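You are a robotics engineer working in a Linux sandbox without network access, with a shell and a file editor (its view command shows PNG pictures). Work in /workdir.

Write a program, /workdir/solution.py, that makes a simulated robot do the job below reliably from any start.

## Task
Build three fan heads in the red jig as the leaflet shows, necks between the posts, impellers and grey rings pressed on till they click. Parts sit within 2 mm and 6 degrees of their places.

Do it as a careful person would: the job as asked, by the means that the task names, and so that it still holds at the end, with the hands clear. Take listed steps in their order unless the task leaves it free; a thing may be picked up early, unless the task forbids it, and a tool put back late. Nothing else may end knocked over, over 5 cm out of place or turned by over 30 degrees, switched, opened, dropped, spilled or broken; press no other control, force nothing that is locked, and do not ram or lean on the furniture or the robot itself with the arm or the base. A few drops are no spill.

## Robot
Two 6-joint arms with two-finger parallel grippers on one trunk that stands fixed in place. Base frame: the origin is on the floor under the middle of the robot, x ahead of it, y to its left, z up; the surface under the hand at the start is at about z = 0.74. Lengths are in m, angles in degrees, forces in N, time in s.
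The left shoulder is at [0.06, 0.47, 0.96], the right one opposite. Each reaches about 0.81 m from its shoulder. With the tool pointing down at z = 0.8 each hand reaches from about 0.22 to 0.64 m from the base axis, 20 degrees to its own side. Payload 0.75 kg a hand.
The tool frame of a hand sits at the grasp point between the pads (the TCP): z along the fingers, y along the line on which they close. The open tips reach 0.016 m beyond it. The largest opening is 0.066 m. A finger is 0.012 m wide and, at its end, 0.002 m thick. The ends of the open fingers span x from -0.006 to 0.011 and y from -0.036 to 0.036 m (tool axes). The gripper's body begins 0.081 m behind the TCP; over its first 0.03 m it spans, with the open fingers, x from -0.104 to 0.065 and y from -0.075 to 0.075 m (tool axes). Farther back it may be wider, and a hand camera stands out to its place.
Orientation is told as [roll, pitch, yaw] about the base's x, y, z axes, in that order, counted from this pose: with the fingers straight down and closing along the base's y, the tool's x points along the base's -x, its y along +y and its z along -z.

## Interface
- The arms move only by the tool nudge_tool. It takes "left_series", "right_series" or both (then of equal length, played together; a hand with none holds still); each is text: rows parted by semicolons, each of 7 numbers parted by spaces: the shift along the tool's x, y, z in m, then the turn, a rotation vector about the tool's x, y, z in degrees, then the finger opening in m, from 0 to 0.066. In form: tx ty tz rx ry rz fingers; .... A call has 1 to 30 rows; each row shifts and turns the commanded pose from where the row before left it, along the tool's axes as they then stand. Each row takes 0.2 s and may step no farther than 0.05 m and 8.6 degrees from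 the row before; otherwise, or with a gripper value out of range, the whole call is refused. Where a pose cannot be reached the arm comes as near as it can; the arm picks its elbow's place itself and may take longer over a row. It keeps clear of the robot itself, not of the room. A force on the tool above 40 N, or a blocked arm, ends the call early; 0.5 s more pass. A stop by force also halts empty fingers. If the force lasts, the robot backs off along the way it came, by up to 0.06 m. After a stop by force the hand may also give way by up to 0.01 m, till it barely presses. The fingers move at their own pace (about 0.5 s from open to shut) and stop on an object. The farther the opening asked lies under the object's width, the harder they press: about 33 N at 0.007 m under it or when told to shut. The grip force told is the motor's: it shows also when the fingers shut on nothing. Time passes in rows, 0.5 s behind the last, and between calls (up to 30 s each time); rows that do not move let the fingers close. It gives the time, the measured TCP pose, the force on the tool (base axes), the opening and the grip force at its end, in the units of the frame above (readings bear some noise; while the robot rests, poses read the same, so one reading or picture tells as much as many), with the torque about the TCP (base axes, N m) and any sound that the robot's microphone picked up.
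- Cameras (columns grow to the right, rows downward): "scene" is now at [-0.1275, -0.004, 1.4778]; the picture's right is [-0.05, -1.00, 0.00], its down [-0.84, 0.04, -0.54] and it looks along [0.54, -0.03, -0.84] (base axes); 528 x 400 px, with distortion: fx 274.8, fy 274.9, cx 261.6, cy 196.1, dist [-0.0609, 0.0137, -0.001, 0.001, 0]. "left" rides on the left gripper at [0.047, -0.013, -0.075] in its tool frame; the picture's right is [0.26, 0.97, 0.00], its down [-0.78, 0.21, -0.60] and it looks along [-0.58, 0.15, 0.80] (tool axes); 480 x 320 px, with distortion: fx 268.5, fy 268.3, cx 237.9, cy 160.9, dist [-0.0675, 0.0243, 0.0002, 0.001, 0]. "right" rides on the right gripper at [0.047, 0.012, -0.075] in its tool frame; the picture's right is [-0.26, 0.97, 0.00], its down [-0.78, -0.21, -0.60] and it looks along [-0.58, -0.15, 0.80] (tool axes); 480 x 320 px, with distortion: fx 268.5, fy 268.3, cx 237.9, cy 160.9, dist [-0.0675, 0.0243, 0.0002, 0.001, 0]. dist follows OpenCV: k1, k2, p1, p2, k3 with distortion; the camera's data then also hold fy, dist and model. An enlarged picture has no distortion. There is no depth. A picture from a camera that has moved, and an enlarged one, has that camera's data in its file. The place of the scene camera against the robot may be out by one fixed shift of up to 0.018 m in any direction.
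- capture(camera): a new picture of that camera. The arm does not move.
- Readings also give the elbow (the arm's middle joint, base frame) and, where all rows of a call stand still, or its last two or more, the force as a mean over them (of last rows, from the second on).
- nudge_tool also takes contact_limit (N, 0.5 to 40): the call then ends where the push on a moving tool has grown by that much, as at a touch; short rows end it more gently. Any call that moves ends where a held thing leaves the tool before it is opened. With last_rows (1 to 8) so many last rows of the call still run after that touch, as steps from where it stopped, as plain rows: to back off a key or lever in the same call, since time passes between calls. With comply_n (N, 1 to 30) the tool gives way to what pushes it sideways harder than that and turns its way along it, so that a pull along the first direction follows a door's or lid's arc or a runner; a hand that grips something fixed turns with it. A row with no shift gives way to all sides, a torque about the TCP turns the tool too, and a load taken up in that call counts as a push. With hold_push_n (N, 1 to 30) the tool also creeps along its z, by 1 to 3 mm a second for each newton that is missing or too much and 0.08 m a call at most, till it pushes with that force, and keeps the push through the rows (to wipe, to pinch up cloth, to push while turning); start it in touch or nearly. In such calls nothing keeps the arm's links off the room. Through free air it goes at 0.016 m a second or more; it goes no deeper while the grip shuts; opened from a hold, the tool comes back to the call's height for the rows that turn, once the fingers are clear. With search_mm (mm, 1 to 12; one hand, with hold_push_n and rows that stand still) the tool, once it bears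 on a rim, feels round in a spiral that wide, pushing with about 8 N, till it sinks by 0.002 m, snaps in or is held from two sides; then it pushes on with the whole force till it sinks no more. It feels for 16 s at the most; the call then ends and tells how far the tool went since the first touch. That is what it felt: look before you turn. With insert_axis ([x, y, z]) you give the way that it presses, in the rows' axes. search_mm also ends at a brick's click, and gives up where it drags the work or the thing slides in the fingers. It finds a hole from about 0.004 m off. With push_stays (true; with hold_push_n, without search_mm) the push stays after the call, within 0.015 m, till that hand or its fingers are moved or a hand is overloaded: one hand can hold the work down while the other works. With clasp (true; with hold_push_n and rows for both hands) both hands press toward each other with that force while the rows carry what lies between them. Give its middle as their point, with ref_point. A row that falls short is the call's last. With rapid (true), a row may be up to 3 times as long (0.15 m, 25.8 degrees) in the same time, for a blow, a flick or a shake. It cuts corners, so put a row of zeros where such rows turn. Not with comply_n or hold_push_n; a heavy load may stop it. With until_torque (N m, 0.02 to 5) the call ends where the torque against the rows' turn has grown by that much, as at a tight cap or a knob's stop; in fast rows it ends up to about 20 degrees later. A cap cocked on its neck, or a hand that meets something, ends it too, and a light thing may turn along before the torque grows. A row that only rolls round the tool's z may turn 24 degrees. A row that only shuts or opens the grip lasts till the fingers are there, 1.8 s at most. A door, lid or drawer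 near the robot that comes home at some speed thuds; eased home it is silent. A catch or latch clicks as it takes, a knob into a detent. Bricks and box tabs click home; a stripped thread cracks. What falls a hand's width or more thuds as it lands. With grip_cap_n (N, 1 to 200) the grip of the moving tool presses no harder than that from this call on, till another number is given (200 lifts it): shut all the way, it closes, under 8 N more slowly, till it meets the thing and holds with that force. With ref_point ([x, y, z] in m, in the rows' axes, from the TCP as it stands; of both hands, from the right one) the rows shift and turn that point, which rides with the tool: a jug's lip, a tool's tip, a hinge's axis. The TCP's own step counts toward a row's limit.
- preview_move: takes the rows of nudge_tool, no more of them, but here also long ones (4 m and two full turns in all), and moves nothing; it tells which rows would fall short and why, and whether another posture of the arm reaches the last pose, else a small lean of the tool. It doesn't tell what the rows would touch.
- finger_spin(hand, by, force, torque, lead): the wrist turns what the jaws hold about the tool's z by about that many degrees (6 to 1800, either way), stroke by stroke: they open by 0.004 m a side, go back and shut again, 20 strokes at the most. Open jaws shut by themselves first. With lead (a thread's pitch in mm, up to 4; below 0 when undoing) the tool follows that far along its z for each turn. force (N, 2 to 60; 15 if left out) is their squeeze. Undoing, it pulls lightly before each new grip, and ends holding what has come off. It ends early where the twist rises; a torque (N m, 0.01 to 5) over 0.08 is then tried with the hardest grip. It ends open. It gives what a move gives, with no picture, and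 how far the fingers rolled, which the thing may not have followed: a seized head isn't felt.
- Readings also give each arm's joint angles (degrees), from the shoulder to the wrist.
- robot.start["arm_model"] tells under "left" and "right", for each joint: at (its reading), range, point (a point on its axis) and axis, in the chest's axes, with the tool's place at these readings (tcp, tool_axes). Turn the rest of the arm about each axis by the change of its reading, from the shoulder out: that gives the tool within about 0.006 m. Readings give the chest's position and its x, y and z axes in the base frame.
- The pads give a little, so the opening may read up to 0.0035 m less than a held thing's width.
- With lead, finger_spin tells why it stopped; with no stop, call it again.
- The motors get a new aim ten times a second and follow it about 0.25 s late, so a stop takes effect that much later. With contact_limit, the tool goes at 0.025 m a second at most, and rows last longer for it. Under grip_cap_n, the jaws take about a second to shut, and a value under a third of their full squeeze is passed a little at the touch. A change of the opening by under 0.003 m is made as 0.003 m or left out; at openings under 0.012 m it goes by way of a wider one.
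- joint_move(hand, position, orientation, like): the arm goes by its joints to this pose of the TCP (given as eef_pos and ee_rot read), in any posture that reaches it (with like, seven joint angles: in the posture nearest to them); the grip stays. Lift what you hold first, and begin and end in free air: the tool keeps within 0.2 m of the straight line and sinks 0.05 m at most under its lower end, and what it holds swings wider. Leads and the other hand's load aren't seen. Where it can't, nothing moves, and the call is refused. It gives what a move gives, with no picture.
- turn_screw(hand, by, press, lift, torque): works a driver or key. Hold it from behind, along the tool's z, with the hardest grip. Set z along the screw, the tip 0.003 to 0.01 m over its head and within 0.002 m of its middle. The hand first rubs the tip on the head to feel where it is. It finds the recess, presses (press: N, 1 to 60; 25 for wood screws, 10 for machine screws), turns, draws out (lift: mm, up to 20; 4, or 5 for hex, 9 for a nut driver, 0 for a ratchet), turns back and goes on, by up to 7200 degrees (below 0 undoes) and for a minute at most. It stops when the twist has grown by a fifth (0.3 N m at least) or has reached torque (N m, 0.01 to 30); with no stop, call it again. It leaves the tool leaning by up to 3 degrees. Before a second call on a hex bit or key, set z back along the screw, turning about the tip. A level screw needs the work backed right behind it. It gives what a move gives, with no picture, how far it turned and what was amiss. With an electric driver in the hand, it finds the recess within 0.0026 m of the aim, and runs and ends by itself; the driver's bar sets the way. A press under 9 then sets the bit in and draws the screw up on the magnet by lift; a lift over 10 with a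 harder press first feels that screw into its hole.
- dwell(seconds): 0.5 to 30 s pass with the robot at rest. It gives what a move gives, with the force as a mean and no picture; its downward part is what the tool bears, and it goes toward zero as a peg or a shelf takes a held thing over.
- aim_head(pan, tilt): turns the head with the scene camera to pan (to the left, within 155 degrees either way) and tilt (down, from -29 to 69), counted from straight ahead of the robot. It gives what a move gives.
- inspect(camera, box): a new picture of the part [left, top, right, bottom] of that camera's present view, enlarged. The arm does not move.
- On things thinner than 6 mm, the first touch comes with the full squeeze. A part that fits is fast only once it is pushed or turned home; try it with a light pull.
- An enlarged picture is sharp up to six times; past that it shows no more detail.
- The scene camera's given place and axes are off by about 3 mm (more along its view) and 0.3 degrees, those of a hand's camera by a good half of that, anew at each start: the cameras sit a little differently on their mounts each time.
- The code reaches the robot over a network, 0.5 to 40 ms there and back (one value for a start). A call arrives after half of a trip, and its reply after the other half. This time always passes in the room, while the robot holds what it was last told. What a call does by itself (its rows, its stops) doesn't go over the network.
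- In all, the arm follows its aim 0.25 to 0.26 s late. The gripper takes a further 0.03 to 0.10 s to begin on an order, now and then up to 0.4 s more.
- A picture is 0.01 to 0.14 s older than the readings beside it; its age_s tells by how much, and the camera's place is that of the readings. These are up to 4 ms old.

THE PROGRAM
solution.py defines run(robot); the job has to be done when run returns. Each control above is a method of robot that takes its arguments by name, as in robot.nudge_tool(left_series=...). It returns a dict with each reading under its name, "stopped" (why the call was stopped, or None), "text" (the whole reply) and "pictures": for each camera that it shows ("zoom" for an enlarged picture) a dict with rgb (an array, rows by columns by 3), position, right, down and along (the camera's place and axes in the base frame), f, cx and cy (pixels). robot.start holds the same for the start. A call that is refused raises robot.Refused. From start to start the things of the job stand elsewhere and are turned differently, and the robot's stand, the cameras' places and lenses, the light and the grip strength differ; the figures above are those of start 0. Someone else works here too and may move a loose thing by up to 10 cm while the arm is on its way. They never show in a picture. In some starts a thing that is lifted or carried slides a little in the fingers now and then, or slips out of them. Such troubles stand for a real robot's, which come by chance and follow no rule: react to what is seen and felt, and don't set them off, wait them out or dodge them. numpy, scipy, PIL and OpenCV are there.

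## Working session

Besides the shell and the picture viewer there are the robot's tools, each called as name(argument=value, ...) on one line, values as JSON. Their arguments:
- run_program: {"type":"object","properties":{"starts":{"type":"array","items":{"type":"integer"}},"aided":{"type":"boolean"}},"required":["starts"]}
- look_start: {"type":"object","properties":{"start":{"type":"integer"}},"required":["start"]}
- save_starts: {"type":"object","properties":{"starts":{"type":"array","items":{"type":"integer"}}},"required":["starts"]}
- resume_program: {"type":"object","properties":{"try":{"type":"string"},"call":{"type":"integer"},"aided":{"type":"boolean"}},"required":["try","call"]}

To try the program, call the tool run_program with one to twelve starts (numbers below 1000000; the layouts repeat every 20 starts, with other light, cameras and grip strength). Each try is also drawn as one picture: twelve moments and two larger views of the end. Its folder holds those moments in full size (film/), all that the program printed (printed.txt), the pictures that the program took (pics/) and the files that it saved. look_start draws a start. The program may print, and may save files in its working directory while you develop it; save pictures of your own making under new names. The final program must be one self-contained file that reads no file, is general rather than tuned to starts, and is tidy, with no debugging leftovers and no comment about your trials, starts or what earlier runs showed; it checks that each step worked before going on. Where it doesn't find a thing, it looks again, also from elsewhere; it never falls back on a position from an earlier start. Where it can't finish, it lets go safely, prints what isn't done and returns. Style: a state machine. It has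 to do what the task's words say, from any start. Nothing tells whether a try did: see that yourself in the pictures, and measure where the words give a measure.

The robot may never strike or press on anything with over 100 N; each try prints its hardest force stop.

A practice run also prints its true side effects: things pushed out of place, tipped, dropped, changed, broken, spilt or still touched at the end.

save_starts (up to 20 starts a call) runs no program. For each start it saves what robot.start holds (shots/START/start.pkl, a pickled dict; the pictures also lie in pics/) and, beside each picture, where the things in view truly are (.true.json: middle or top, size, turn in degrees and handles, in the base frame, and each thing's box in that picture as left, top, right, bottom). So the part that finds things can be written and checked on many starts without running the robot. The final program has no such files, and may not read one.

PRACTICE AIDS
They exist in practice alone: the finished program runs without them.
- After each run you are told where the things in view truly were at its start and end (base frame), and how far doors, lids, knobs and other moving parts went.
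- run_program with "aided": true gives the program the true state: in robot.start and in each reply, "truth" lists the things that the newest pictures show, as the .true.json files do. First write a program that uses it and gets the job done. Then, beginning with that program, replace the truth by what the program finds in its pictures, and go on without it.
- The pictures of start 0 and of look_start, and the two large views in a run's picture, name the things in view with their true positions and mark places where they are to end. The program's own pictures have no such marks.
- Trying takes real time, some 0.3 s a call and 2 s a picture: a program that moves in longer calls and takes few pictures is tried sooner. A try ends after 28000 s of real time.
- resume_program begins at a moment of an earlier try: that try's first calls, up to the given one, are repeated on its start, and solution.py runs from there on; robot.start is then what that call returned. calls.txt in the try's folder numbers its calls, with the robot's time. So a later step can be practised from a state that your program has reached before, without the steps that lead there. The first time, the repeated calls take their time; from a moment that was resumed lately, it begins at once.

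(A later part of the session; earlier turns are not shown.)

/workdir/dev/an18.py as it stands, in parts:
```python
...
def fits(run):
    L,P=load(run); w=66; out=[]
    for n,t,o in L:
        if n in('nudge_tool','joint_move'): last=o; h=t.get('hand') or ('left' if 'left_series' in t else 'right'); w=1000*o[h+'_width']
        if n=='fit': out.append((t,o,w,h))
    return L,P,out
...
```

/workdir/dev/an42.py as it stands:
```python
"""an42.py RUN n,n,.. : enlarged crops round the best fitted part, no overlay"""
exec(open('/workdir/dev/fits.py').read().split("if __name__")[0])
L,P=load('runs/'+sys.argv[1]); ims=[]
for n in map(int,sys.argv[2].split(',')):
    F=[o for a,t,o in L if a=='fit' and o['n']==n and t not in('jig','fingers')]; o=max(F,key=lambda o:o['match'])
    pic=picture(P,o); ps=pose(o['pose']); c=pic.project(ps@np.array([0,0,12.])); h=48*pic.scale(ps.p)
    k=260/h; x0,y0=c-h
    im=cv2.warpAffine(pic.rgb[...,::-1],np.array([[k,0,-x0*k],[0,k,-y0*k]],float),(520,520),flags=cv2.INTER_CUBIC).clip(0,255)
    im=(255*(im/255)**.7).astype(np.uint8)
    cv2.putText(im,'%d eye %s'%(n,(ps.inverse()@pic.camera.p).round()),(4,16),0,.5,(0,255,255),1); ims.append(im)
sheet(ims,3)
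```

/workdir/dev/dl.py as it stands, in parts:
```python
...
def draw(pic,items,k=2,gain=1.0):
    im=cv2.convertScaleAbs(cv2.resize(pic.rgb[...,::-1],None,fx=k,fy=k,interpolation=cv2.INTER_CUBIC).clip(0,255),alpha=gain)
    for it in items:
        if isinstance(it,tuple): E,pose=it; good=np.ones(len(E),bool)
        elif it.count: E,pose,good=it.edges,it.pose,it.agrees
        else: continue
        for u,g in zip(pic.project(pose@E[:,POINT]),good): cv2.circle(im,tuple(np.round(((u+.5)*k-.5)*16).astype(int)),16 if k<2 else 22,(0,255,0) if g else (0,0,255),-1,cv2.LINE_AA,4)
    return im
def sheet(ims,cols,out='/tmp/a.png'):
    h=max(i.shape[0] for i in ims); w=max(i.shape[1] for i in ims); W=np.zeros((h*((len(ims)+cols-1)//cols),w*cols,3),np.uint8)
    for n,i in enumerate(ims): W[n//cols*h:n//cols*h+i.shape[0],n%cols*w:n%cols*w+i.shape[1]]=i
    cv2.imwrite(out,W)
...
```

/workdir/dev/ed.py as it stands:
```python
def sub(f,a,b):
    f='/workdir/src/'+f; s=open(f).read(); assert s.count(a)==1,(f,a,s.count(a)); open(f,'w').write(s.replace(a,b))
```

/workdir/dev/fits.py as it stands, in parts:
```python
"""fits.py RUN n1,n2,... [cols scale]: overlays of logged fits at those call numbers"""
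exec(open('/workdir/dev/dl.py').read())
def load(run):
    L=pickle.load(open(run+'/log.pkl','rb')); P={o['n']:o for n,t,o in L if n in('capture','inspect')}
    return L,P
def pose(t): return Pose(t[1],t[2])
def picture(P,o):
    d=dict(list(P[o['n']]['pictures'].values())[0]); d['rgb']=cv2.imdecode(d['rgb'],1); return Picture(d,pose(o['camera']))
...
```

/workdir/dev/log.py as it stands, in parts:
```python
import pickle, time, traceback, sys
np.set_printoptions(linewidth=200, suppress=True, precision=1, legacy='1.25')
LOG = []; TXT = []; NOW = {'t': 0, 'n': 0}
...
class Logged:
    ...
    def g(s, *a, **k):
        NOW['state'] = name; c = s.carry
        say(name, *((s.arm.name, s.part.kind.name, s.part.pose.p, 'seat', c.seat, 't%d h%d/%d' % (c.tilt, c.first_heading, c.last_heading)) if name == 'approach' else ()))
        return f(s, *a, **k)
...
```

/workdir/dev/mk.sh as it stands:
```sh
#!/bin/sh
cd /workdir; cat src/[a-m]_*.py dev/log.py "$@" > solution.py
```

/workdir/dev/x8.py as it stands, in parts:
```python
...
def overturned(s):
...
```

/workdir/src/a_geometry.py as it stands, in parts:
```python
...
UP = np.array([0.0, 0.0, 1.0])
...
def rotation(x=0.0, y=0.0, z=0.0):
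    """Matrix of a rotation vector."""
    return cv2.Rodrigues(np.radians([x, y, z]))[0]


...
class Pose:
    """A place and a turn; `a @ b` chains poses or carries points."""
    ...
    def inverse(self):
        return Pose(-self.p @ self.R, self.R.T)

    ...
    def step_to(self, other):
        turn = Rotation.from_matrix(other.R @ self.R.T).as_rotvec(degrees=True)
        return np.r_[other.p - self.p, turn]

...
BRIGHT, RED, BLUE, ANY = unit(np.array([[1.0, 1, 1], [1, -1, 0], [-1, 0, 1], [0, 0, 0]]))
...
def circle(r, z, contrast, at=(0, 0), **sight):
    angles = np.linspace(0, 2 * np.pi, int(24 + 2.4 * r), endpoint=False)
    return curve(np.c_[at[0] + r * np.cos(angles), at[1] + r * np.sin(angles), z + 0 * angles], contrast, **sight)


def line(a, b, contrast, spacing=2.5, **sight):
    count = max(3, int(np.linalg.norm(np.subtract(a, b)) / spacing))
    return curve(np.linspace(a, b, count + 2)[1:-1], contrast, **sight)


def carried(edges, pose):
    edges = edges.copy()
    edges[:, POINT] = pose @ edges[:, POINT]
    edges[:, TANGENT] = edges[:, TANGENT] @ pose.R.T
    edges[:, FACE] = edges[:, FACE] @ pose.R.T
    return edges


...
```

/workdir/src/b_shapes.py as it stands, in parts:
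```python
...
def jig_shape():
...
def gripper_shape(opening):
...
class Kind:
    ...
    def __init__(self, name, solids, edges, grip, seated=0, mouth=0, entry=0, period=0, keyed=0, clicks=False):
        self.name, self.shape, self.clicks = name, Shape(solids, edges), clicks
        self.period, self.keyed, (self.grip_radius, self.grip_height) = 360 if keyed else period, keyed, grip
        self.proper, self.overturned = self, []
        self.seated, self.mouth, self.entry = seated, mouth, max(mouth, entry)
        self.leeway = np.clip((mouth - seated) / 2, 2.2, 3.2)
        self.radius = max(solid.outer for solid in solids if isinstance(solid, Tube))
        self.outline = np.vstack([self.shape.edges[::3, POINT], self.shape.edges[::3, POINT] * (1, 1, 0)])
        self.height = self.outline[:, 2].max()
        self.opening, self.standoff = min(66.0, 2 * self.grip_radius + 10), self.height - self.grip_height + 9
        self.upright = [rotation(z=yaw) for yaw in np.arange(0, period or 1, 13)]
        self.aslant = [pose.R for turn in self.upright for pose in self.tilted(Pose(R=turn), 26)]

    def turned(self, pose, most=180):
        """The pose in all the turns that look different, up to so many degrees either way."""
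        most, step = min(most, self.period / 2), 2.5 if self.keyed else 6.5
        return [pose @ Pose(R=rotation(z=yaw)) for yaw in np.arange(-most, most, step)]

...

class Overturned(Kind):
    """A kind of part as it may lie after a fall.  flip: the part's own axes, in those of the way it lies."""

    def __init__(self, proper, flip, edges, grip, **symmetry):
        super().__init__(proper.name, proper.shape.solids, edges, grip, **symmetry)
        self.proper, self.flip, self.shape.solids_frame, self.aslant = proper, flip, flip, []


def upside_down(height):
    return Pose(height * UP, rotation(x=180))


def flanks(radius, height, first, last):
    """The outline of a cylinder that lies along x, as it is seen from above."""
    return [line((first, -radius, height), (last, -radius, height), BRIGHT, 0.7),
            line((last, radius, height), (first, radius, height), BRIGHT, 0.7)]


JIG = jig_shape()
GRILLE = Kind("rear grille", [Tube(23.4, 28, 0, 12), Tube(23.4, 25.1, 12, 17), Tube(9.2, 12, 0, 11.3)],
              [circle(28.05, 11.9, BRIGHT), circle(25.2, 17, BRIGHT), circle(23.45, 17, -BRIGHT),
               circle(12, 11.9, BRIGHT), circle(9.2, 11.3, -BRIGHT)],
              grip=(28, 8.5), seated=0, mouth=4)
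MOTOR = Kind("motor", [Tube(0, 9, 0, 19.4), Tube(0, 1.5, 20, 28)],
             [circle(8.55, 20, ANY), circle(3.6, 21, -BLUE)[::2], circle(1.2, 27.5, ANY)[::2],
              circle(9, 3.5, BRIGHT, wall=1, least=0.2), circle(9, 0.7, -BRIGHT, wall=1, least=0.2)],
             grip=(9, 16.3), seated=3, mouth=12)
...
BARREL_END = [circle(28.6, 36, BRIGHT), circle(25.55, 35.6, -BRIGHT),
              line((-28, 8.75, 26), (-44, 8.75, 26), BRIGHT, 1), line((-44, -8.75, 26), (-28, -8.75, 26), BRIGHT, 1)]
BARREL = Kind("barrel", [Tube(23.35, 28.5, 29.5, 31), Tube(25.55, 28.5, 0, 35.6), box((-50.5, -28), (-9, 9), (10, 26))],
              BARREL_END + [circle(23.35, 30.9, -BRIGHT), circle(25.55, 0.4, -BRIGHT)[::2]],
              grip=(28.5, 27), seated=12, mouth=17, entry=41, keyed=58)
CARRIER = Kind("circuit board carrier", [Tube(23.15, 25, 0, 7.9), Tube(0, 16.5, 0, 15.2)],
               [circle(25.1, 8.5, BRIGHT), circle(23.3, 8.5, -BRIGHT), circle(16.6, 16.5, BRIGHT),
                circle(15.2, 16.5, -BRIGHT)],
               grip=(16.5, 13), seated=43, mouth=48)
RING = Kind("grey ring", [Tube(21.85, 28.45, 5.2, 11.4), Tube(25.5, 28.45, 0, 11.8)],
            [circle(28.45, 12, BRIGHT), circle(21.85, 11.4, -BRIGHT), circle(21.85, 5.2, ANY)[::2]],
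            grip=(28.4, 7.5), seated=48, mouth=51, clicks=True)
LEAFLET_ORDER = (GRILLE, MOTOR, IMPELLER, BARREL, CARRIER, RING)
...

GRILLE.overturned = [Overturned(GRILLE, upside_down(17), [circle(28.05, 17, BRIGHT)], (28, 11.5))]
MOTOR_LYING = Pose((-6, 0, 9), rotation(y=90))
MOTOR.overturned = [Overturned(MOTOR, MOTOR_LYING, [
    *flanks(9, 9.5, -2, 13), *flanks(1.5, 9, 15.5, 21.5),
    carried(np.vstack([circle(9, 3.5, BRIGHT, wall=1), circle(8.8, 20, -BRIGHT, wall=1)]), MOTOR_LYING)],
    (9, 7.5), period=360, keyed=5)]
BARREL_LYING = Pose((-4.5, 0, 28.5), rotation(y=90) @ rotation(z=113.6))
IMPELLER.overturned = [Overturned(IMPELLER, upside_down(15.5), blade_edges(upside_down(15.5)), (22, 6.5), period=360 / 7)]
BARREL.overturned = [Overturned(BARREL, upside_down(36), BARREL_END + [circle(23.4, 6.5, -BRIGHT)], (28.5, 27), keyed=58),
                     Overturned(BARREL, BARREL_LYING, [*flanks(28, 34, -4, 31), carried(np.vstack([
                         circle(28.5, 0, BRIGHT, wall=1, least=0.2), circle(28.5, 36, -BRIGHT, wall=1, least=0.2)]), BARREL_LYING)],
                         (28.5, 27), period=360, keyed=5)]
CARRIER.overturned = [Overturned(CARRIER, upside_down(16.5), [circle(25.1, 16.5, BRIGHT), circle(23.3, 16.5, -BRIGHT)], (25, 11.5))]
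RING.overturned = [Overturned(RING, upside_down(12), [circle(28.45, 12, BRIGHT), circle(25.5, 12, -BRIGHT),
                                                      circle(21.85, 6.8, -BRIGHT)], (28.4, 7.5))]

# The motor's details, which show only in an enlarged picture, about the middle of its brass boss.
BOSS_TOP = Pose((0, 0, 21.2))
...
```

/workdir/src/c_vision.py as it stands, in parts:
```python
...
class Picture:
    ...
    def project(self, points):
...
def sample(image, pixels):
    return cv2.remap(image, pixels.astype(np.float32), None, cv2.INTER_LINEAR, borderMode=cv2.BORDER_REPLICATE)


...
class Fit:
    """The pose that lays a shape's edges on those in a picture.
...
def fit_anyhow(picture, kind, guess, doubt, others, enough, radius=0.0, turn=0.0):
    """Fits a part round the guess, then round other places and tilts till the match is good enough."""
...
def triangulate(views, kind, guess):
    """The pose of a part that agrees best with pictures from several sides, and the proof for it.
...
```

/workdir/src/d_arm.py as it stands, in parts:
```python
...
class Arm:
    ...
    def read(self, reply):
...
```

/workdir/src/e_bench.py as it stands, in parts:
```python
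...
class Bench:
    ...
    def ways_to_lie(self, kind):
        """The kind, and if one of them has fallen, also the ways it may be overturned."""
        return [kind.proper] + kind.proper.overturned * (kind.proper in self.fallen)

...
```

View /tmp/a.png

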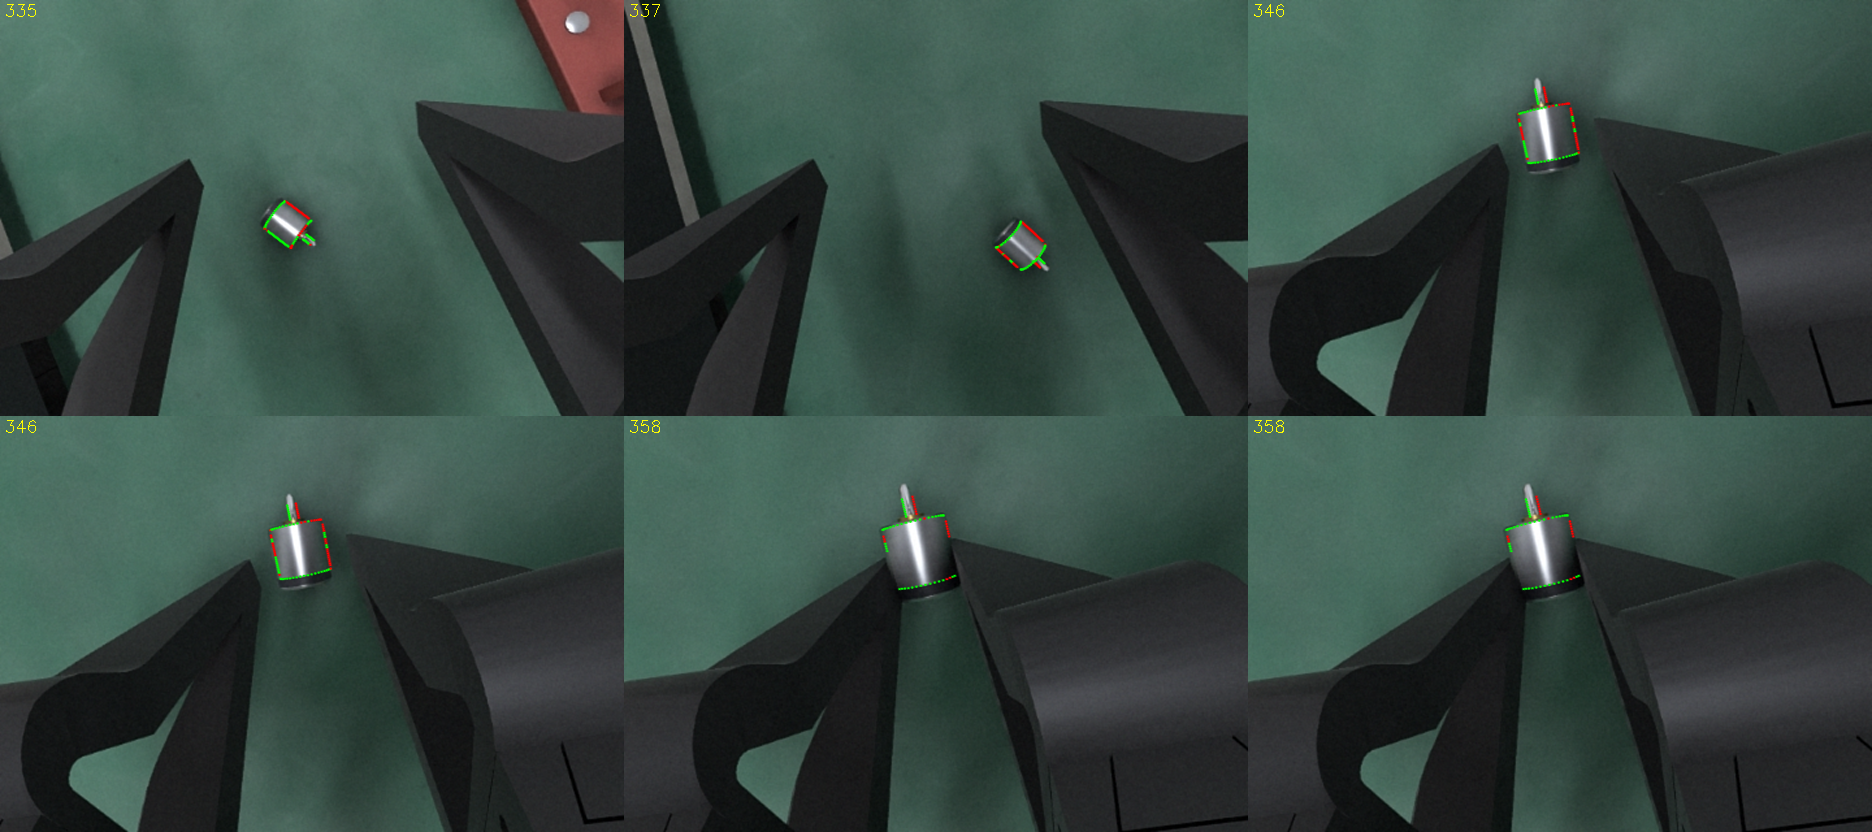

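```bash
cd /workdir; export OMP_NUM_THREADS=1; cat > dev/an46.py <<'EOF'
exec(open('/workdir/dev/fits.py').read().split("if __name__")[0])
L,P=load('runs/033_start70')
def sides(r,h,a,b,c,sp=.7): return [line((a,-r,h),(b,-r,h),c,sp),line((b,r,h),(a,r,h),c,sp)]
arcs=lambda *e: carried(np.vstack(e),MOTOR_LYING)
V={'old':MOTOR.overturned[0].shape.edges,
 'red':np.vstack([*sides(9,9.3,-2,13,RED),*sides(1.5,9,15.5,21.5,BRIGHT),arcs(circle(9,3.5,BRIGHT,wall=1),circle(8.8,20,-BRIGHT,wall=1))]),
 'any':np.vstack([*sides(9,9.3,-2,13,ANY),*sides(1.5,9,15.5,21.5,BRIGHT),arcs(circle(9,3.5,BRIGHT,wall=1),circle(8.8,20,-BRIGHT,wall=1))]),
 'red2':np.vstack([*sides(9,9.3,-5.5,13,RED,1),*sides(1.5,9,15.5,21.5,RED),arcs(circle(9,3.5,BRIGHT,wall=1),circle(9,0.7,-BRIGHT,wall=1),circle(8.8,20,-RED,wall=1))]),
 'any2':np.vstack([*sides(9,9.3,-5.5,13,ANY,1),*sides(1.5,9,15.5,21.5,ANY),arcs(circle(9,3.5,BRIGHT,wall=1),circle(9,0.7,ANY,wall=1),circle(8.8,20,ANY,wall=1))]),
 'mix':np.vstack([*sides(9,9.3,-5.5,13,RED,1),*sides(1.5,9,15.5,21.5,BRIGHT),arcs(circle(9,3.5,BRIGHT,wall=1),circle(9,0.7,ANY,wall=1),circle(8.8,20,-BRIGHT,wall=1))]),
}
obs={}
for a,t,o in L:
    if a=='fit' and t=='motor#0': obs.setdefault(o['n'],o)
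print(list(obs))
ims=[]
for name,E in V.items():
    K=Overturned(MOTOR,MOTOR_LYING,[E],(9,7.5),period=360,keyed=5); out=[]
    for n,o in obs.items():
        pic=picture(P,o); g=pose(o['guess']); oth=[(gripper_shape(16.5),pose(p)) for nm,p in o['others'] if nm=='fingers'] if o['doubt'][0]<1 else []
        f=Fit(pic,K.shape,g,o['doubt'],oth,*( (16,K.turned(g)) if o['doubt'][0]==8 else (5,K.turned(g,15)) if o['doubt'][0]>1 else (1,K.turned(g,15))))
        s=g.step_to(f.pose); out.append('%.2f(%.0f,%.0f,%.0f)'%(f.match,s[0],s[1],s[5]))
        if name==sys.argv[1] and len(ims)<12:
            c=pic.project(f.pose@np.array([5,0,9.]))*5; im=np.pad(draw(pic,[f],5),((200,200),(200,200),(0,0))); x,y=c.astype(int)+200; ims.append(im[y-190:y+190,x-190:x+190])
    print(name,' '.join(out))
sheet(ims,4)
EOF
python3 dev/an46.py red2
```

```text
[333, 335, 337, 339, 341, 344, 346, 358, 361, 473, 475, 477, 479, 481, 484, 486, 500, 503]
old 0.65(2,1,-0) 0.65(3,1,1) 0.35(3,2,-1) 0.45(1,1,4) 0.35(1,0,6) 0.22(25,10,-14) 0.34(2,0,2) 0.68(0,-0,0) 0.45(0,0,0) 0.65(1,-0,0) 0.61(1,-0,1) 0.40(1,0,0) 0.57(-0,-1,5) 0.39(-1,-1,6) 0.00(-0,-5,-1) 0.48(1,1,-2) 0.56(1,1,7) 0.44(1,0,-0)
red 0.55(2,0,2) 0.44(2,0,4) 0.32(3,1,-0) 0.57(2,1,3) 0.28(4,3,-2) 0.49(2,1,1) 0.24(3,1,-1) 0.71(0,-0,0) 0.43(0,0,1) 0.68(0,-0,0) 0.54(-1,-1,6) 0.28(1,0,1) 0.59(1,-0,2) 0.37(2,1,-3) 0.48(0,-1,0) 0.43(1,0,-1) 0.56(1,1,7) 0.43(0,0,-0)
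any 0.60(1,-1,6) 0.64(3,1,1) 0.35(3,2,-1) 0.54(2,1,3) 0.45(2,1,2) 0.09(-5,-12,35) 0.36(1,-0,5) 0.67(0,-0,1) 0.48(0,0,1) 0.58(-0,-1,3) 0.58(1,-0,1) 0.41(1,0,0) 0.59(-0,-1,5) 0.51(-1,-1,7) 0.17(-8,-17,32) 0.54(1,1,-1) 0.65(1,1,7) 0.56(1,0,-0)
red2 0.49(3,1,1) 0.47(3,1,0) 0.46(3,1,1) 0.55(2,1,2) 0.47(3,1,0) 0.53(3,1,0) 0.47(2,0,1) 0.52(0,-0,1) 0.20(1,-0,-3) 0.46(1,-0,-0) 0.46(1,-0,-0) 0.46(2,0,0) 0.47(1,-0,1) 0.37(1,-0,-0) 0.55(1,-1,0) 0.46(1,0,-2) 0.35(1,1,8) 0.17(-1,-0,6)
any2 0.62(2,1,-0) 0.71(3,1,1) 0.47(3,1,-0) 0.59(2,1,1) 0.52(2,2,0) 0.48(3,1,2) 0.61(2,1,0) 0.60(-0,-0,1) 0.41(-0,0,1) 0.69(1,-0,-0) 0.70(1,-0,0) 0.55(2,0,0) 0.55(1,-0,2) 0.58(1,-0,-0) 0.52(1,-0,2) 0.61(1,1,-1) 0.63(1,1,7) 0.52(0,0,-0)
mix 0.59(2,1,0) 0.54(3,1,0) 0.45(3,1,-0) 0.56(2,1,1) 0.36(3,1,-0) 0.41(2,1,4) 0.51(2,0,1) 0.60(0,-0,0) 0.36(0,0,1) 0.67(1,-0,-0) 0.58(1,-0,-0) 0.45(1,-0,-0) 0.62(1,-0,1) 0.46(1,0,-0) 0.40(0,-1,3) 0.52(1,1,-2) 0.53(1,1,7) 0.38(0,0,-0)
```

View /tmp/a.png

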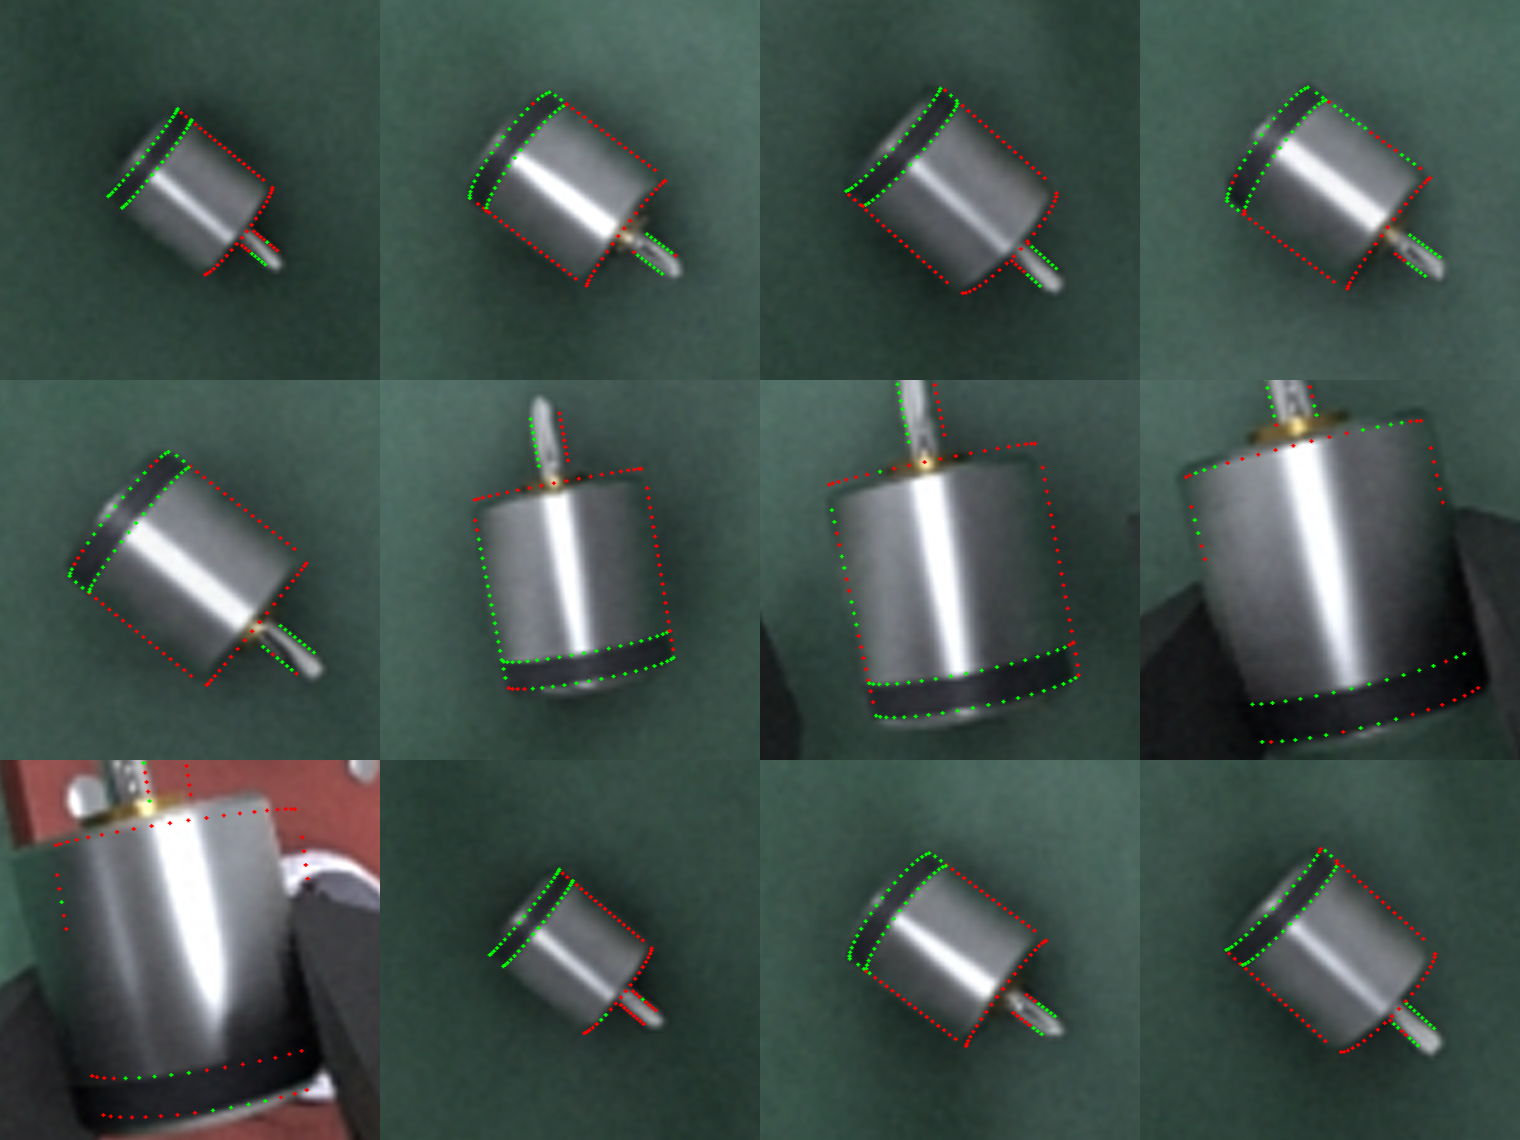

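```bash
cd /workdir; export OMP_NUM_THREADS=1; python3 - <<'EOF'
s=open('dev/an46.py').read()
a=s.index("V={"); b=s.index("obs={}")
s=s[:a]+"""V={
 'a':np.vstack([*sides(9,9.3,-6,-2,-BRIGHT,.5),*sides(1.5,9,15.5,22.5,BRIGHT,.6),arcs(circle(9,3.5,BRIGHT,wall=1),circle(9,0.7,-BRIGHT,wall=1),circle(8.9,19.4,-BRIGHT,wall=1,least=.4))]),
 'b':np.vstack([*sides(9,9.3,-6,-2,ANY,.5),*sides(1.4,9,15.5,22.5,BRIGHT,.6),arcs(circle(9,3.5,BRIGHT,wall=1),circle(9,0.7,-BRIGHT,wall=1),circle(8.9,19.6,-BRIGHT,wall=1,least=.4))]),
 'c':np.vstack([*sides(1.4,9,15.5,22.5,BRIGHT,.5),arcs(circle(9,3.5,BRIGHT,wall=1),circle(9,0.7,-BRIGHT,wall=1),circle(8.9,19.6,-BRIGHT,wall=1))]),
 'd':np.vstack([*sides(9,9.3,-6,13,ANY,1.5),*sides(1.4,9,15.5,22.5,BRIGHT,.5),arcs(circle(9,3.5,BRIGHT,wall=1),circle(9,0.7,-BRIGHT,wall=1),circle(8.9,19.6,-BRIGHT,wall=1))]),
}
"""+s[b:]
open('dev/an46.py','w').write(s)
EOF
python3 dev/an46.py b
```

```text
[333, 335, 337, 339, 341, 344, 346, 358, 361, 473, 475, 477, 479, 481, 484, 486, 500, 503]
a 0.91(3,1,0) 0.89(3,1,1) 0.83(3,1,1) 0.86(3,1,1) 0.83(3,1,0) 0.74(3,1,-0) 0.74(2,1,-0) 0.54(0,-0,-0) 0.20(0,-0,-0) 0.98(1,-0,-0) 0.91(1,-0,0) 0.88(1,-0,-0) 0.85(1,-0,0) 0.81(1,-0,-0) 0.65(1,-1,1) 0.74(1,0,-3) 0.43(1,1,8) 0.37(0,0,-1)
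b 0.93(3,1,0) 0.93(3,1,1) 0.87(3,1,0) 0.84(3,1,1) 0.79(3,1,0) 0.67(3,1,0) 0.70(2,1,0) 0.42(0,-0,-0) 0.37(0,0,-0) 0.97(1,-0,-0) 0.93(1,-0,0) 0.93(1,-0,0) 0.84(1,-0,0) 0.81(1,-0,-0) 0.66(1,-1,0) 0.70(1,1,-3) 0.47(1,1,8) 0.36(0,0,-1)
c 0.91(2,1,0) 0.92(3,1,0) 0.76(3,1,1) 0.83(3,1,1) 0.76(3,1,0) 0.60(3,1,-0) 0.61(2,1,1) 0.40(0,-0,1) 0.36(0,0,0) 0.94(1,-0,-0) 0.91(0,-1,2) 0.90(2,0,-0) 0.81(1,-0,2) 0.77(1,0,-1) 0.60(1,-1,0) 0.69(1,1,-2) 0.46(1,1,8) 0.38(0,0,-1)
d 0.84(2,1,0) 0.84(3,1,0) 0.64(3,1,1) 0.73(2,1,1) 0.67(3,1,0) 0.54(3,1,0) 0.54(2,1,1) 0.41(0,-0,1) 0.36(0,0,1) 0.85(1,-0,-0) 0.84(1,-0,0) 0.82(1,0,0) 0.66(0,-1,4) 0.69(1,-0,-0) 0.54(1,-1,1) 0.62(1,1,-2) 0.48(1,1,8) 0.37(0,0,-0)
```

View /tmp/a.png

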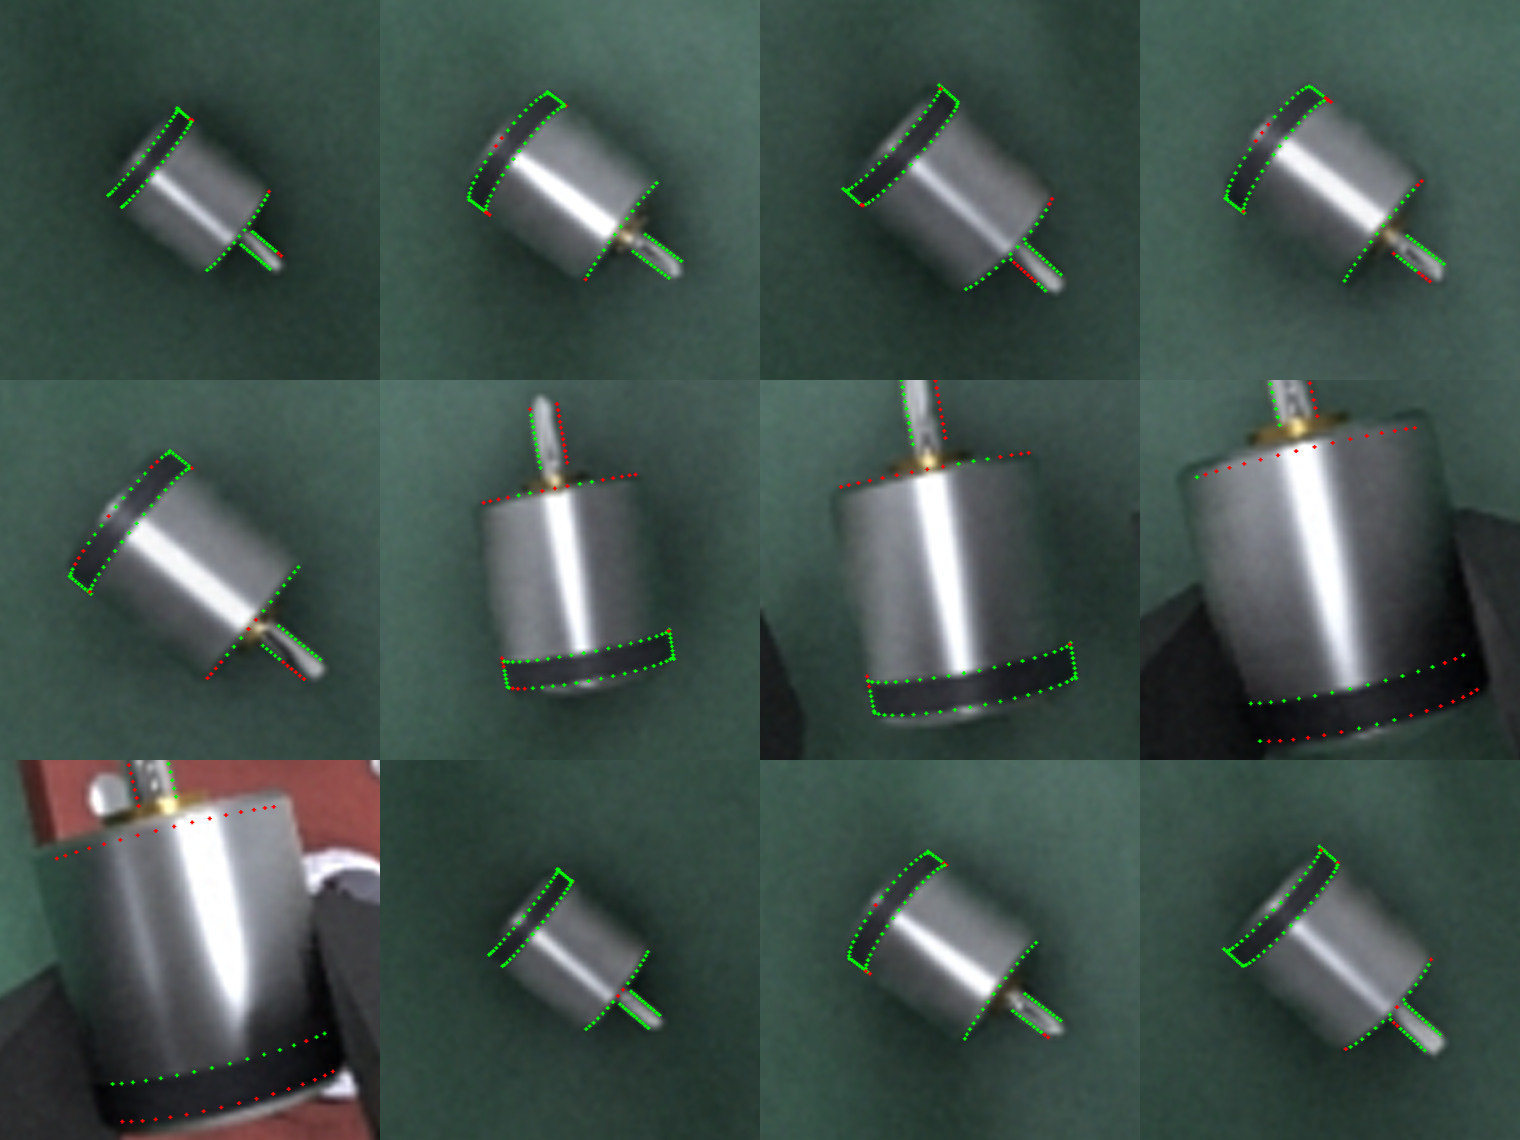

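```bash
cd /workdir; export OMP_NUM_THREADS=1; python3 - <<'EOF'
s=open('dev/an46.py').read()
a=s.index("V={"); b=s.index("obs={}")
s=s[:a]+"""V={'%s %s %s'%(z,r,z0):np.vstack([*sides(9,9.3,-6,-2,-BRIGHT,.5),*sides(r,9,15.5,22.5,BRIGHT,.6),arcs(circle(9,3.5,BRIGHT,wall=1),circle(9,z0,-BRIGHT,wall=1),circle(8.9,z,-BRIGHT,wall=1,least=.4))]) for z in (19.4,19.8) for r in (1.2,1.5) for z0 in (.5,.8)}
"""+s[b:]
s=s.replace("print(name,' '.join(out))","print(name,' '.join(o[:4] for o in out), '%.3f'%np.mean([float(o[:4]) for o in out]))").replace("sheet(ims,4)","")
open('dev/an46.py','w').write(s)
EOF
python3 dev/an46.py b; python3 dev/an42.py 033_start70 928,930,932 >/dev/null; ls runs/*/log.pkl | wc -l; grep -l "tilt 8[0-9]\|tilt 9[0-9]" runs/*/log.txt
```

```text
[333, 335, 337, 339, 341, 344, 346, 358, 361, 473, 475, 477, 479, 481, 484, 486, 500, 503]
19.4 1.2 0.5 0.92 0.90 0.96 0.90 0.81 0.79 0.77 0.60 0.53 0.89 0.89 0.90 0.91 0.83 0.75 0.81 0.51 0.53 0.789
19.4 1.2 0.8 0.97 0.92 0.98 0.91 0.89 0.89 0.78 0.29 0.45 0.97 0.94 0.98 0.83 0.84 0.78 0.84 0.36 0.44 0.781
19.4 1.5 0.5 0.88 0.87 0.83 0.84 0.77 0.69 0.71 0.58 0.49 0.91 0.89 0.83 0.89 0.80 0.67 0.72 0.50 0.44 0.739
19.4 1.5 0.8 0.92 0.87 0.85 0.87 0.83 0.77 0.74 0.27 0.37 0.98 0.91 0.88 0.84 0.82 0.72 0.74 0.41 0.40 0.733
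19.8 1.2 0.5 0.80 0.81 0.76 0.76 0.62 0.66 0.68 0.74 0.54 0.77 0.79 0.70 0.81 0.75 0.64 0.76 0.51 0.54 0.702
19.8 1.2 0.8 0.91 0.86 0.77 0.79 0.70 0.69 0.76 0.52 0.48 0.89 0.89 0.79 0.74 0.76 0.70 0.77 0.28 0.47 0.709
19.8 1.5 0.5 0.78 0.82 0.67 0.76 0.62 0.60 0.67 0.70 0.45 0.79 0.80 0.68 0.80 0.70 0.57 0.69 0.52 0.42 0.669
19.8 1.5 0.8 0.87 0.86 0.73 0.79 0.67 0.66 0.68 0.51 0.39 0.93 0.89 0.72 0.74 0.74 0.64 0.67 0.43 0.41 0.685
73
runs/032_start77/log.txt
```

```bash
cd /workdir; python3 - <<'EOF'
exec(open('/workdir/dev/ed.py').read())
s=open('src/b_shapes.py').read()
a=s.index("GRILLE.overturned = "); b=s.index("# The motor's details")
s=s[:a]+'''GRILLE.upside_down([circle(28.05, 17, BRIGHT), circle(23.5, 17, -BRIGHT), circle(20.4, 17, BRIGHT),
                    circle(15.9, 17, BRIGHT), circle(12.1, 17, BRIGHT)], grip_radius=28)
MOTOR.on_its_side(Pose((-6, 0, 9), rotation(y=90)), flanks(9, -6, -2, -BRIGHT) + flanks(1.2, 15.5, 22.5, BRIGHT), [])
'''+s[b:]
print(s[a-200:a+100])
EOF
cat dev/ed.py; sed -n 1,60p src/a_geometry.py
```

```text
.4, 7.5), seated=48, mouth=51, clicks=True)
LEAFLET_ORDER = (GRILLE, MOTOR, IMPELLER, BARREL, CARRIER, RING)
SITS_ON = {MOTOR: GRILLE, IMPELLER: MOTOR, BARREL: GRILLE, CARRIER: BARREL, RING: BARREL}

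GRILLE.upside_down([circle(28.05, 17, BRIGHT), circle(23.5, 17, -BRIGHT), circle(20.4, 17, BRIGHT),

def sub(f,a,b):
    f='/workdir/src/'+f; s=open(f).read(); assert s.count(a)==1,(f,a,s.count(a)); open(f,'w').write(s.replace(a,b))
"""Builds three fan heads in the red jig, in the leaflet's order: rear grille, motor, impeller, barrel,
circuit board carrier, grey ring.

Everything is found by laying edge models on the pictures.  The scene camera finds the jig and the parts,
and each arm then learns its own errors from views of the jig.  The hand's camera measures a part before it
is gripped, in the fingers, on its way into the seat and after it is let go.  A part that no one arm can
bring to its seat is stood on the mat and taken up anew.  A part that is not where it was is looked for.

Lengths are in millimetres, angles in degrees and forces in newtons.
"""
from collections import Counter

import cv2
import numpy as np
from scipy.ndimage import gaussian_filter1d, maximum_filter1d
from scipy.optimize import least_squares
from scipy.spatial import ConvexHull
from scipy.spatial.transform import Rotation

UP = np.array([0.0, 0.0, 1.0])


# ---------------------------------------------------------------- geometry

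def rotation(x=0.0, y=0.0, z=0.0):
    """Matrix of a rotation vector."""
    return cv2.Rodrigues(np.radians([x, y, z]))[0]


def wrapped(angle):
    return (angle + 180.0) % 360.0 - 180.0


def unit(v):
    return v / (np.linalg.norm(v, axis=-1, keepdims=True) + 1e-12)


def apart(a, b):
    """Level distance between two points."""
    return np.linalg.norm(np.subtract(a, b)[..., :2], axis=-1)


class Pose:
    """A place and a turn; `a @ b` chains poses or carries points."""

    def __init__(self, p=(0, 0, 0), R=np.eye(3)):
        self.p, self.R = np.array(p, float), R

    def __matmul__(self, other):
        if isinstance(other, Pose):
            return Pose(self @ other.p, self.R @ other.R)
        return np.asarray(other, float) @ self.R.T + self.p

    def inverse(self):
        return Pose(-self.p @ self.R, self.R.T)

    def moved(self, step):
        """Shifted by step[:3] and turned about its own origin by step[3:], in the outer axes."""
        return Pose(self.p + step[:3], rotation(*step[3:]) @ self.R)
```

```bash
cd /workdir; python3 - <<'EOF'
exec(open('/workdir/dev/ed.py').read())
s=open('src/b_shapes.py').read()
a=s.index("GRILLE.overturned = "); b=s.index("# The motor's details")
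s=s[:a]+'''MOTOR_LYING = Pose((-6, 0, 9), rotation(y=90))
BARREL_LYING = Pose((-4.5, 0, 28.5), rotation(y=90) @ rotation(z=113.6))
OVERTURNED = (
    Overturned(GRILLE, [circle(28.05, 17, BRIGHT), circle(23.5, 17, -BRIGHT), circle(20.4, 17, BRIGHT),
                        circle(15.9, 17, BRIGHT), circle(12.1, 17, BRIGHT)], grip=(28, 11.5)),
    Overturned(BARREL, BARREL_END + [circle(23.4, 6.5, -BRIGHT)], grip=(28.5, 27)),
    Overturned(CARRIER, [circle(25.1, 16.5, BRIGHT), circle(23.35, 16.5, -BRIGHT), circle(16.6, 16.5, BRIGHT)],
               grip=(25, 11.5)),
    Overturned(RING, [circle(28.35, 12, BRIGHT), circle(26.3, 9, -BRIGHT), circle(22, 7.2, -BRIGHT)], grip=(28.4, 7.5)),
    Overturned(MOTOR, [flanks(9, 9.3, -6, -2, -BRIGHT), flanks(1.2, 9, 15.5, 22.5, BRIGHT),
                       hoops(MOTOR_LYING, 9, (0.6, -BRIGHT), (3.5, BRIGHT), (19.5, -BRIGHT))],
               grip=(9, 7.5), lying=MOTOR_LYING),
    Overturned(BARREL, [flanks(28, 34, -4, 31, BRIGHT), hoops(BARREL_LYING, 28.5, (0, BRIGHT), (36, -BRIGHT))],
               grip=(28.5, 27), lying=BARREL_LYING))

'''+s[b:]
a=s.index("class Overturned"); b=s.index("JIG = jig_shape()")
s=s[:a]+'''class Overturned(Kind):
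    """A kind of part as it may be found after a fall: upside down, or lying along x.

    flip: the part's own axes, in those of this way to lie.
    """

    def __init__(self, proper, edges, grip, lying=None):
        super().__init__(proper.name, proper.shape.solids, edges, grip,
                         period=360 if lying else 0, keyed=5 if lying else proper.keyed)
        self.proper, self.aslant = proper, []
        self.flip = self.shape.solids_frame = lying or Pose(proper.height * UP, rotation(x=180))


def flanks(radius, height, first, last, contrast):
    """The outline of a cylinder that lies along x, as it is seen from above."""
    return np.vstack([line((first, -radius, height), (last, -radius, height), contrast, 0.6),
                      line((last, radius, height), (first, radius, height), contrast, 0.6)])


def hoops(pose, radius, *places):
    """Edges round a cylinder, each at a place along it and with a contrast."""
    return carried(np.vstack([circle(radius, z, contrast, wall=1, least=0.25) for z, contrast in places]), pose)


'''+s[b:]
s=s.replace("        self.proper, self.overturned = self, []\n","        self.proper = self\n")
open('src/b_shapes.py','w').write(s)
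sub('e_bench.py',"        return [kind.proper] + kind.proper.overturned * (kind.proper in self.fallen)","        return [kind.proper] + [way for way in OVERTURNED if way.proper is kind.proper and way.proper in self.fallen]")
for f in ('dev/log.py','dev/dl.py'):
    t=open(f).read()
    line="for _K in LEAFLET_ORDER + OVERTURNED: _K.overturned = [w for w in OVERTURNED if w.proper is _K]\n"
    i=t.index("np.set_printoptions"); open(f,'w').write(t[:i]+line+t[i:])
EOF
cat > dev/an47.py <<'EOF'
"""offline gauge: upright vs overturned.  an47.py RUN,RUN,.."""
exec(open('/workdir/dev/fits.py').read().split("if __name__")[0])
import re
NM={k.name:k for k in LEAFLET_ORDER}
for k in LEAFLET_ORDER:
    for i,w in enumerate(k.overturned): NM['%s#%d'%(k.name,i)]=w
def gauge(views,kind,guess):
    out=[]
    for K in [kind.proper]+kind.proper.overturned:
        if K is MOTOR: continue
        best=guess,0
        for pic,oth in views:
            f=fit_anyhow(pic,K,guess,[4,4,6,3,3,10],oth,.7,6,180)
            if f.proof>best[1]: best=f.pose,f.proof
        p,pr=triangulate(views,K,best[0]); out.append('%s %.2f z%.0f t%.0f'%('UP' if K is K.proper else '#%d'%K.proper.overturned.index(K),pr,p.p[2],p.tilt))
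    return ' | '.join(out)
for run in sys.argv[1].split(','):
    L,P=load('runs/'+run); T=open('runs/'+run+'/log.txt').read().split('\n')
    marks=[(int(l[:4]),l) for l in T if re.match(r'\s*\d+\s+\d+ ([A-Z]|===)',l)]
    for (a,l),(b,_) in zip(marks,marks[1:]):
        if 'GAUGE' not in l and 'LIES' not in l: continue
        F={}
        for x,t,o in L:
            if x=='fit' and t in NM and a<o['n']<=b and 'capture' and o['n'] in P and o['doubt'][0]==4: F.setdefault(o['n'],(t,o))
        F=list(F.values()); F=F[1:4] if 'LIES' in l else F[:3]
        if len(F)<2 or (len(sys.argv)>2 and sys.argv[2] not in F[0][0]): continue
        views=[(picture(P,o),[(JIG if n=='jig' else gripper_shape(66) if n=='fingers' else NM[n].shape,pose(p)) for n,p in o['others']]) for t,o in F]
        g=pose(F[0][1]['guess']); print(run,a,F[0][0],g.p.round(),'->',gauge(views,NM[F[0][0]],g),flush=True)
EOF
export OMP_NUM_THREADS=1; (python3 dev/an47.py 033_start70 | grep -v impeller > /tmp/o1 &  python3 dev/an47.py 023_start46,022_start48 | grep -v impeller > /tmp/o2; wait); cat /tmp/o1 /tmp/o2
```

```text
033_start70 83 rear grille#0 [-211.    9.  -10.] -> UP 0.51 z-5 t1 | #0 1.00 z-10 t1
033_start70 137 rear grille [-210.   12.  -10.] -> UP 0.88 z-10 t1 | #0 0.53 z-15 t2
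033_start70 212 rear grille#0 [-210.   11.  -10.] -> UP 0.50 z-5 t1 | #0 1.00 z-10 t0
033_start70 265 rear grille [-208.   11.  -10.] -> UP 0.88 z-10 t1 | #0 0.56 z-15 t2
033_start70 330 motor#0 [-215.   20.  -10.] -> #0 0.73 z-10 t2
033_start70 391 motor [-208.   11.  -10.] -> #0 0.36 z-7 t1
033_start70 470 motor#0 [-215.   20.  -10.] -> #0 0.78 z-10 t2
033_start70 529 motor [-209.   11.  -10.] -> #0 0.00 z-7 t1
033_start70 926 barrel#0 [-234.   17.  -10.] -> UP 0.66 z-10 t0 | #0 0.85 z-10 t0 | #1 0.00 z-8 t2
033_start70 970 barrel [-235.   10.  -10.] -> UP 0.64 z-11 t1 | #0 0.84 z-11 t0 | #1 0.00 z-8 t3
033_start70 1068 circuit board carrier#0 [-196.   97.  -10.] -> UP 0.66 z-0 t1 | #0 1.00 z-8 t3
033_start70 1118 circuit board carrier [-197.   95.  -10.] -> UP 0.97 z-8 t1 | #0 0.81 z-16 t4
033_start70 1192 grey ring#0 [-197.   97.  -10.] -> UP 0.67 z-11 t0 | #0 0.64 z-10 t0
033_start70 1244 grey ring [-196.   96.  -10.] -> UP 0.71 z-9 t2 | #0 0.49 z-8 t4
033_start70 1297 grey ring [ 3. 95. 48.] -> UP 0.73 z48 t0 | #0 0.36 z50 t10
033_start70 1345 grey ring [ 1. 93. 48.] -> UP 0.73 z49 t1 | #0 0.39 z49 t4
033_start70 1387 grey ring [ 2. 96. 49.] -> UP 0.79 z49 t0 | #0 0.43 z50 t7
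033_start70 1435 grey ring [ 0. 96. 49.] -> UP 0.78 z49 t0 | #0 0.42 z50 t10
033_start70 1486 grey ring [ 2. 95. 48.] -> UP 0.77 z49 t0 | #0 0.34 z50 t11
033_start70 1528 grey ring [-1. 95. 49.] -> UP 0.74 z49 t0 | #0 0.41 z49 t2
033_start70 1557 grey ring [-2. 98. 75.] -> UP 0.31 z71 t20 | #0 0.23 z71 t21
033_start70 1588 grey ring [-2. 98. 49.] -> UP 0.70 z49 t3 | #0 0.42 z49 t8
```

```bash
cd /workdir; export OMP_NUM_THREADS=1; cat > dev/an48.py <<'EOF'
exec(open('/workdir/dev/fits.py').read().split("if __name__")[0])
L,P=load('runs/033_start70')
obs={}
for a,t,o in L:
    if a=='fit' and t=='grey ring#0' and o['n']>1170: obs.setdefault(o['n'],o)
print(list(obs)); ims=[]
for n in (1196,1198,1200,1202,1206,1208):
    if n not in obs: continue
    o=obs[n]; pic=picture(P,o); ps=pose(o['pose']); eye=ps.inverse()@pic.camera.p; a0=np.arctan2(eye[1],eye[0])
    a=a0+np.linspace(0,2*np.pi,240); rs=np.arange(18,31,.05)
    pts=np.stack(np.broadcast_arrays(rs*np.cos(a)[:,None],rs*np.sin(a)[:,None],12.),-1)
    v=sample(pic.rgb,pic.project(ps@pts))[...,::-1].transpose(1,0,2); v=cv2.resize(v,None,fx=2,fy=1.5); v=np.ascontiguousarray((v/v.max()*255).astype(np.uint8))
    for r in range(18,31): cv2.putText(v,str(r),(0,int((r-18)*30)+4),0,.35,(0,255,255),1)
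    cv2.putText(v,'%d %.0f %.0f'%(n,np.hypot(*eye[:2]),eye[2]),(60,16),0,.5,(0,255,255),1); ims.append(v)
sheet(ims,3)
EOF
python3 dev/an48.py
```

```text
[1172, 1174, 1186, 1188, 1196, 1198, 1200, 1202, 1204, 1206, 1208, 1214, 1217]
```

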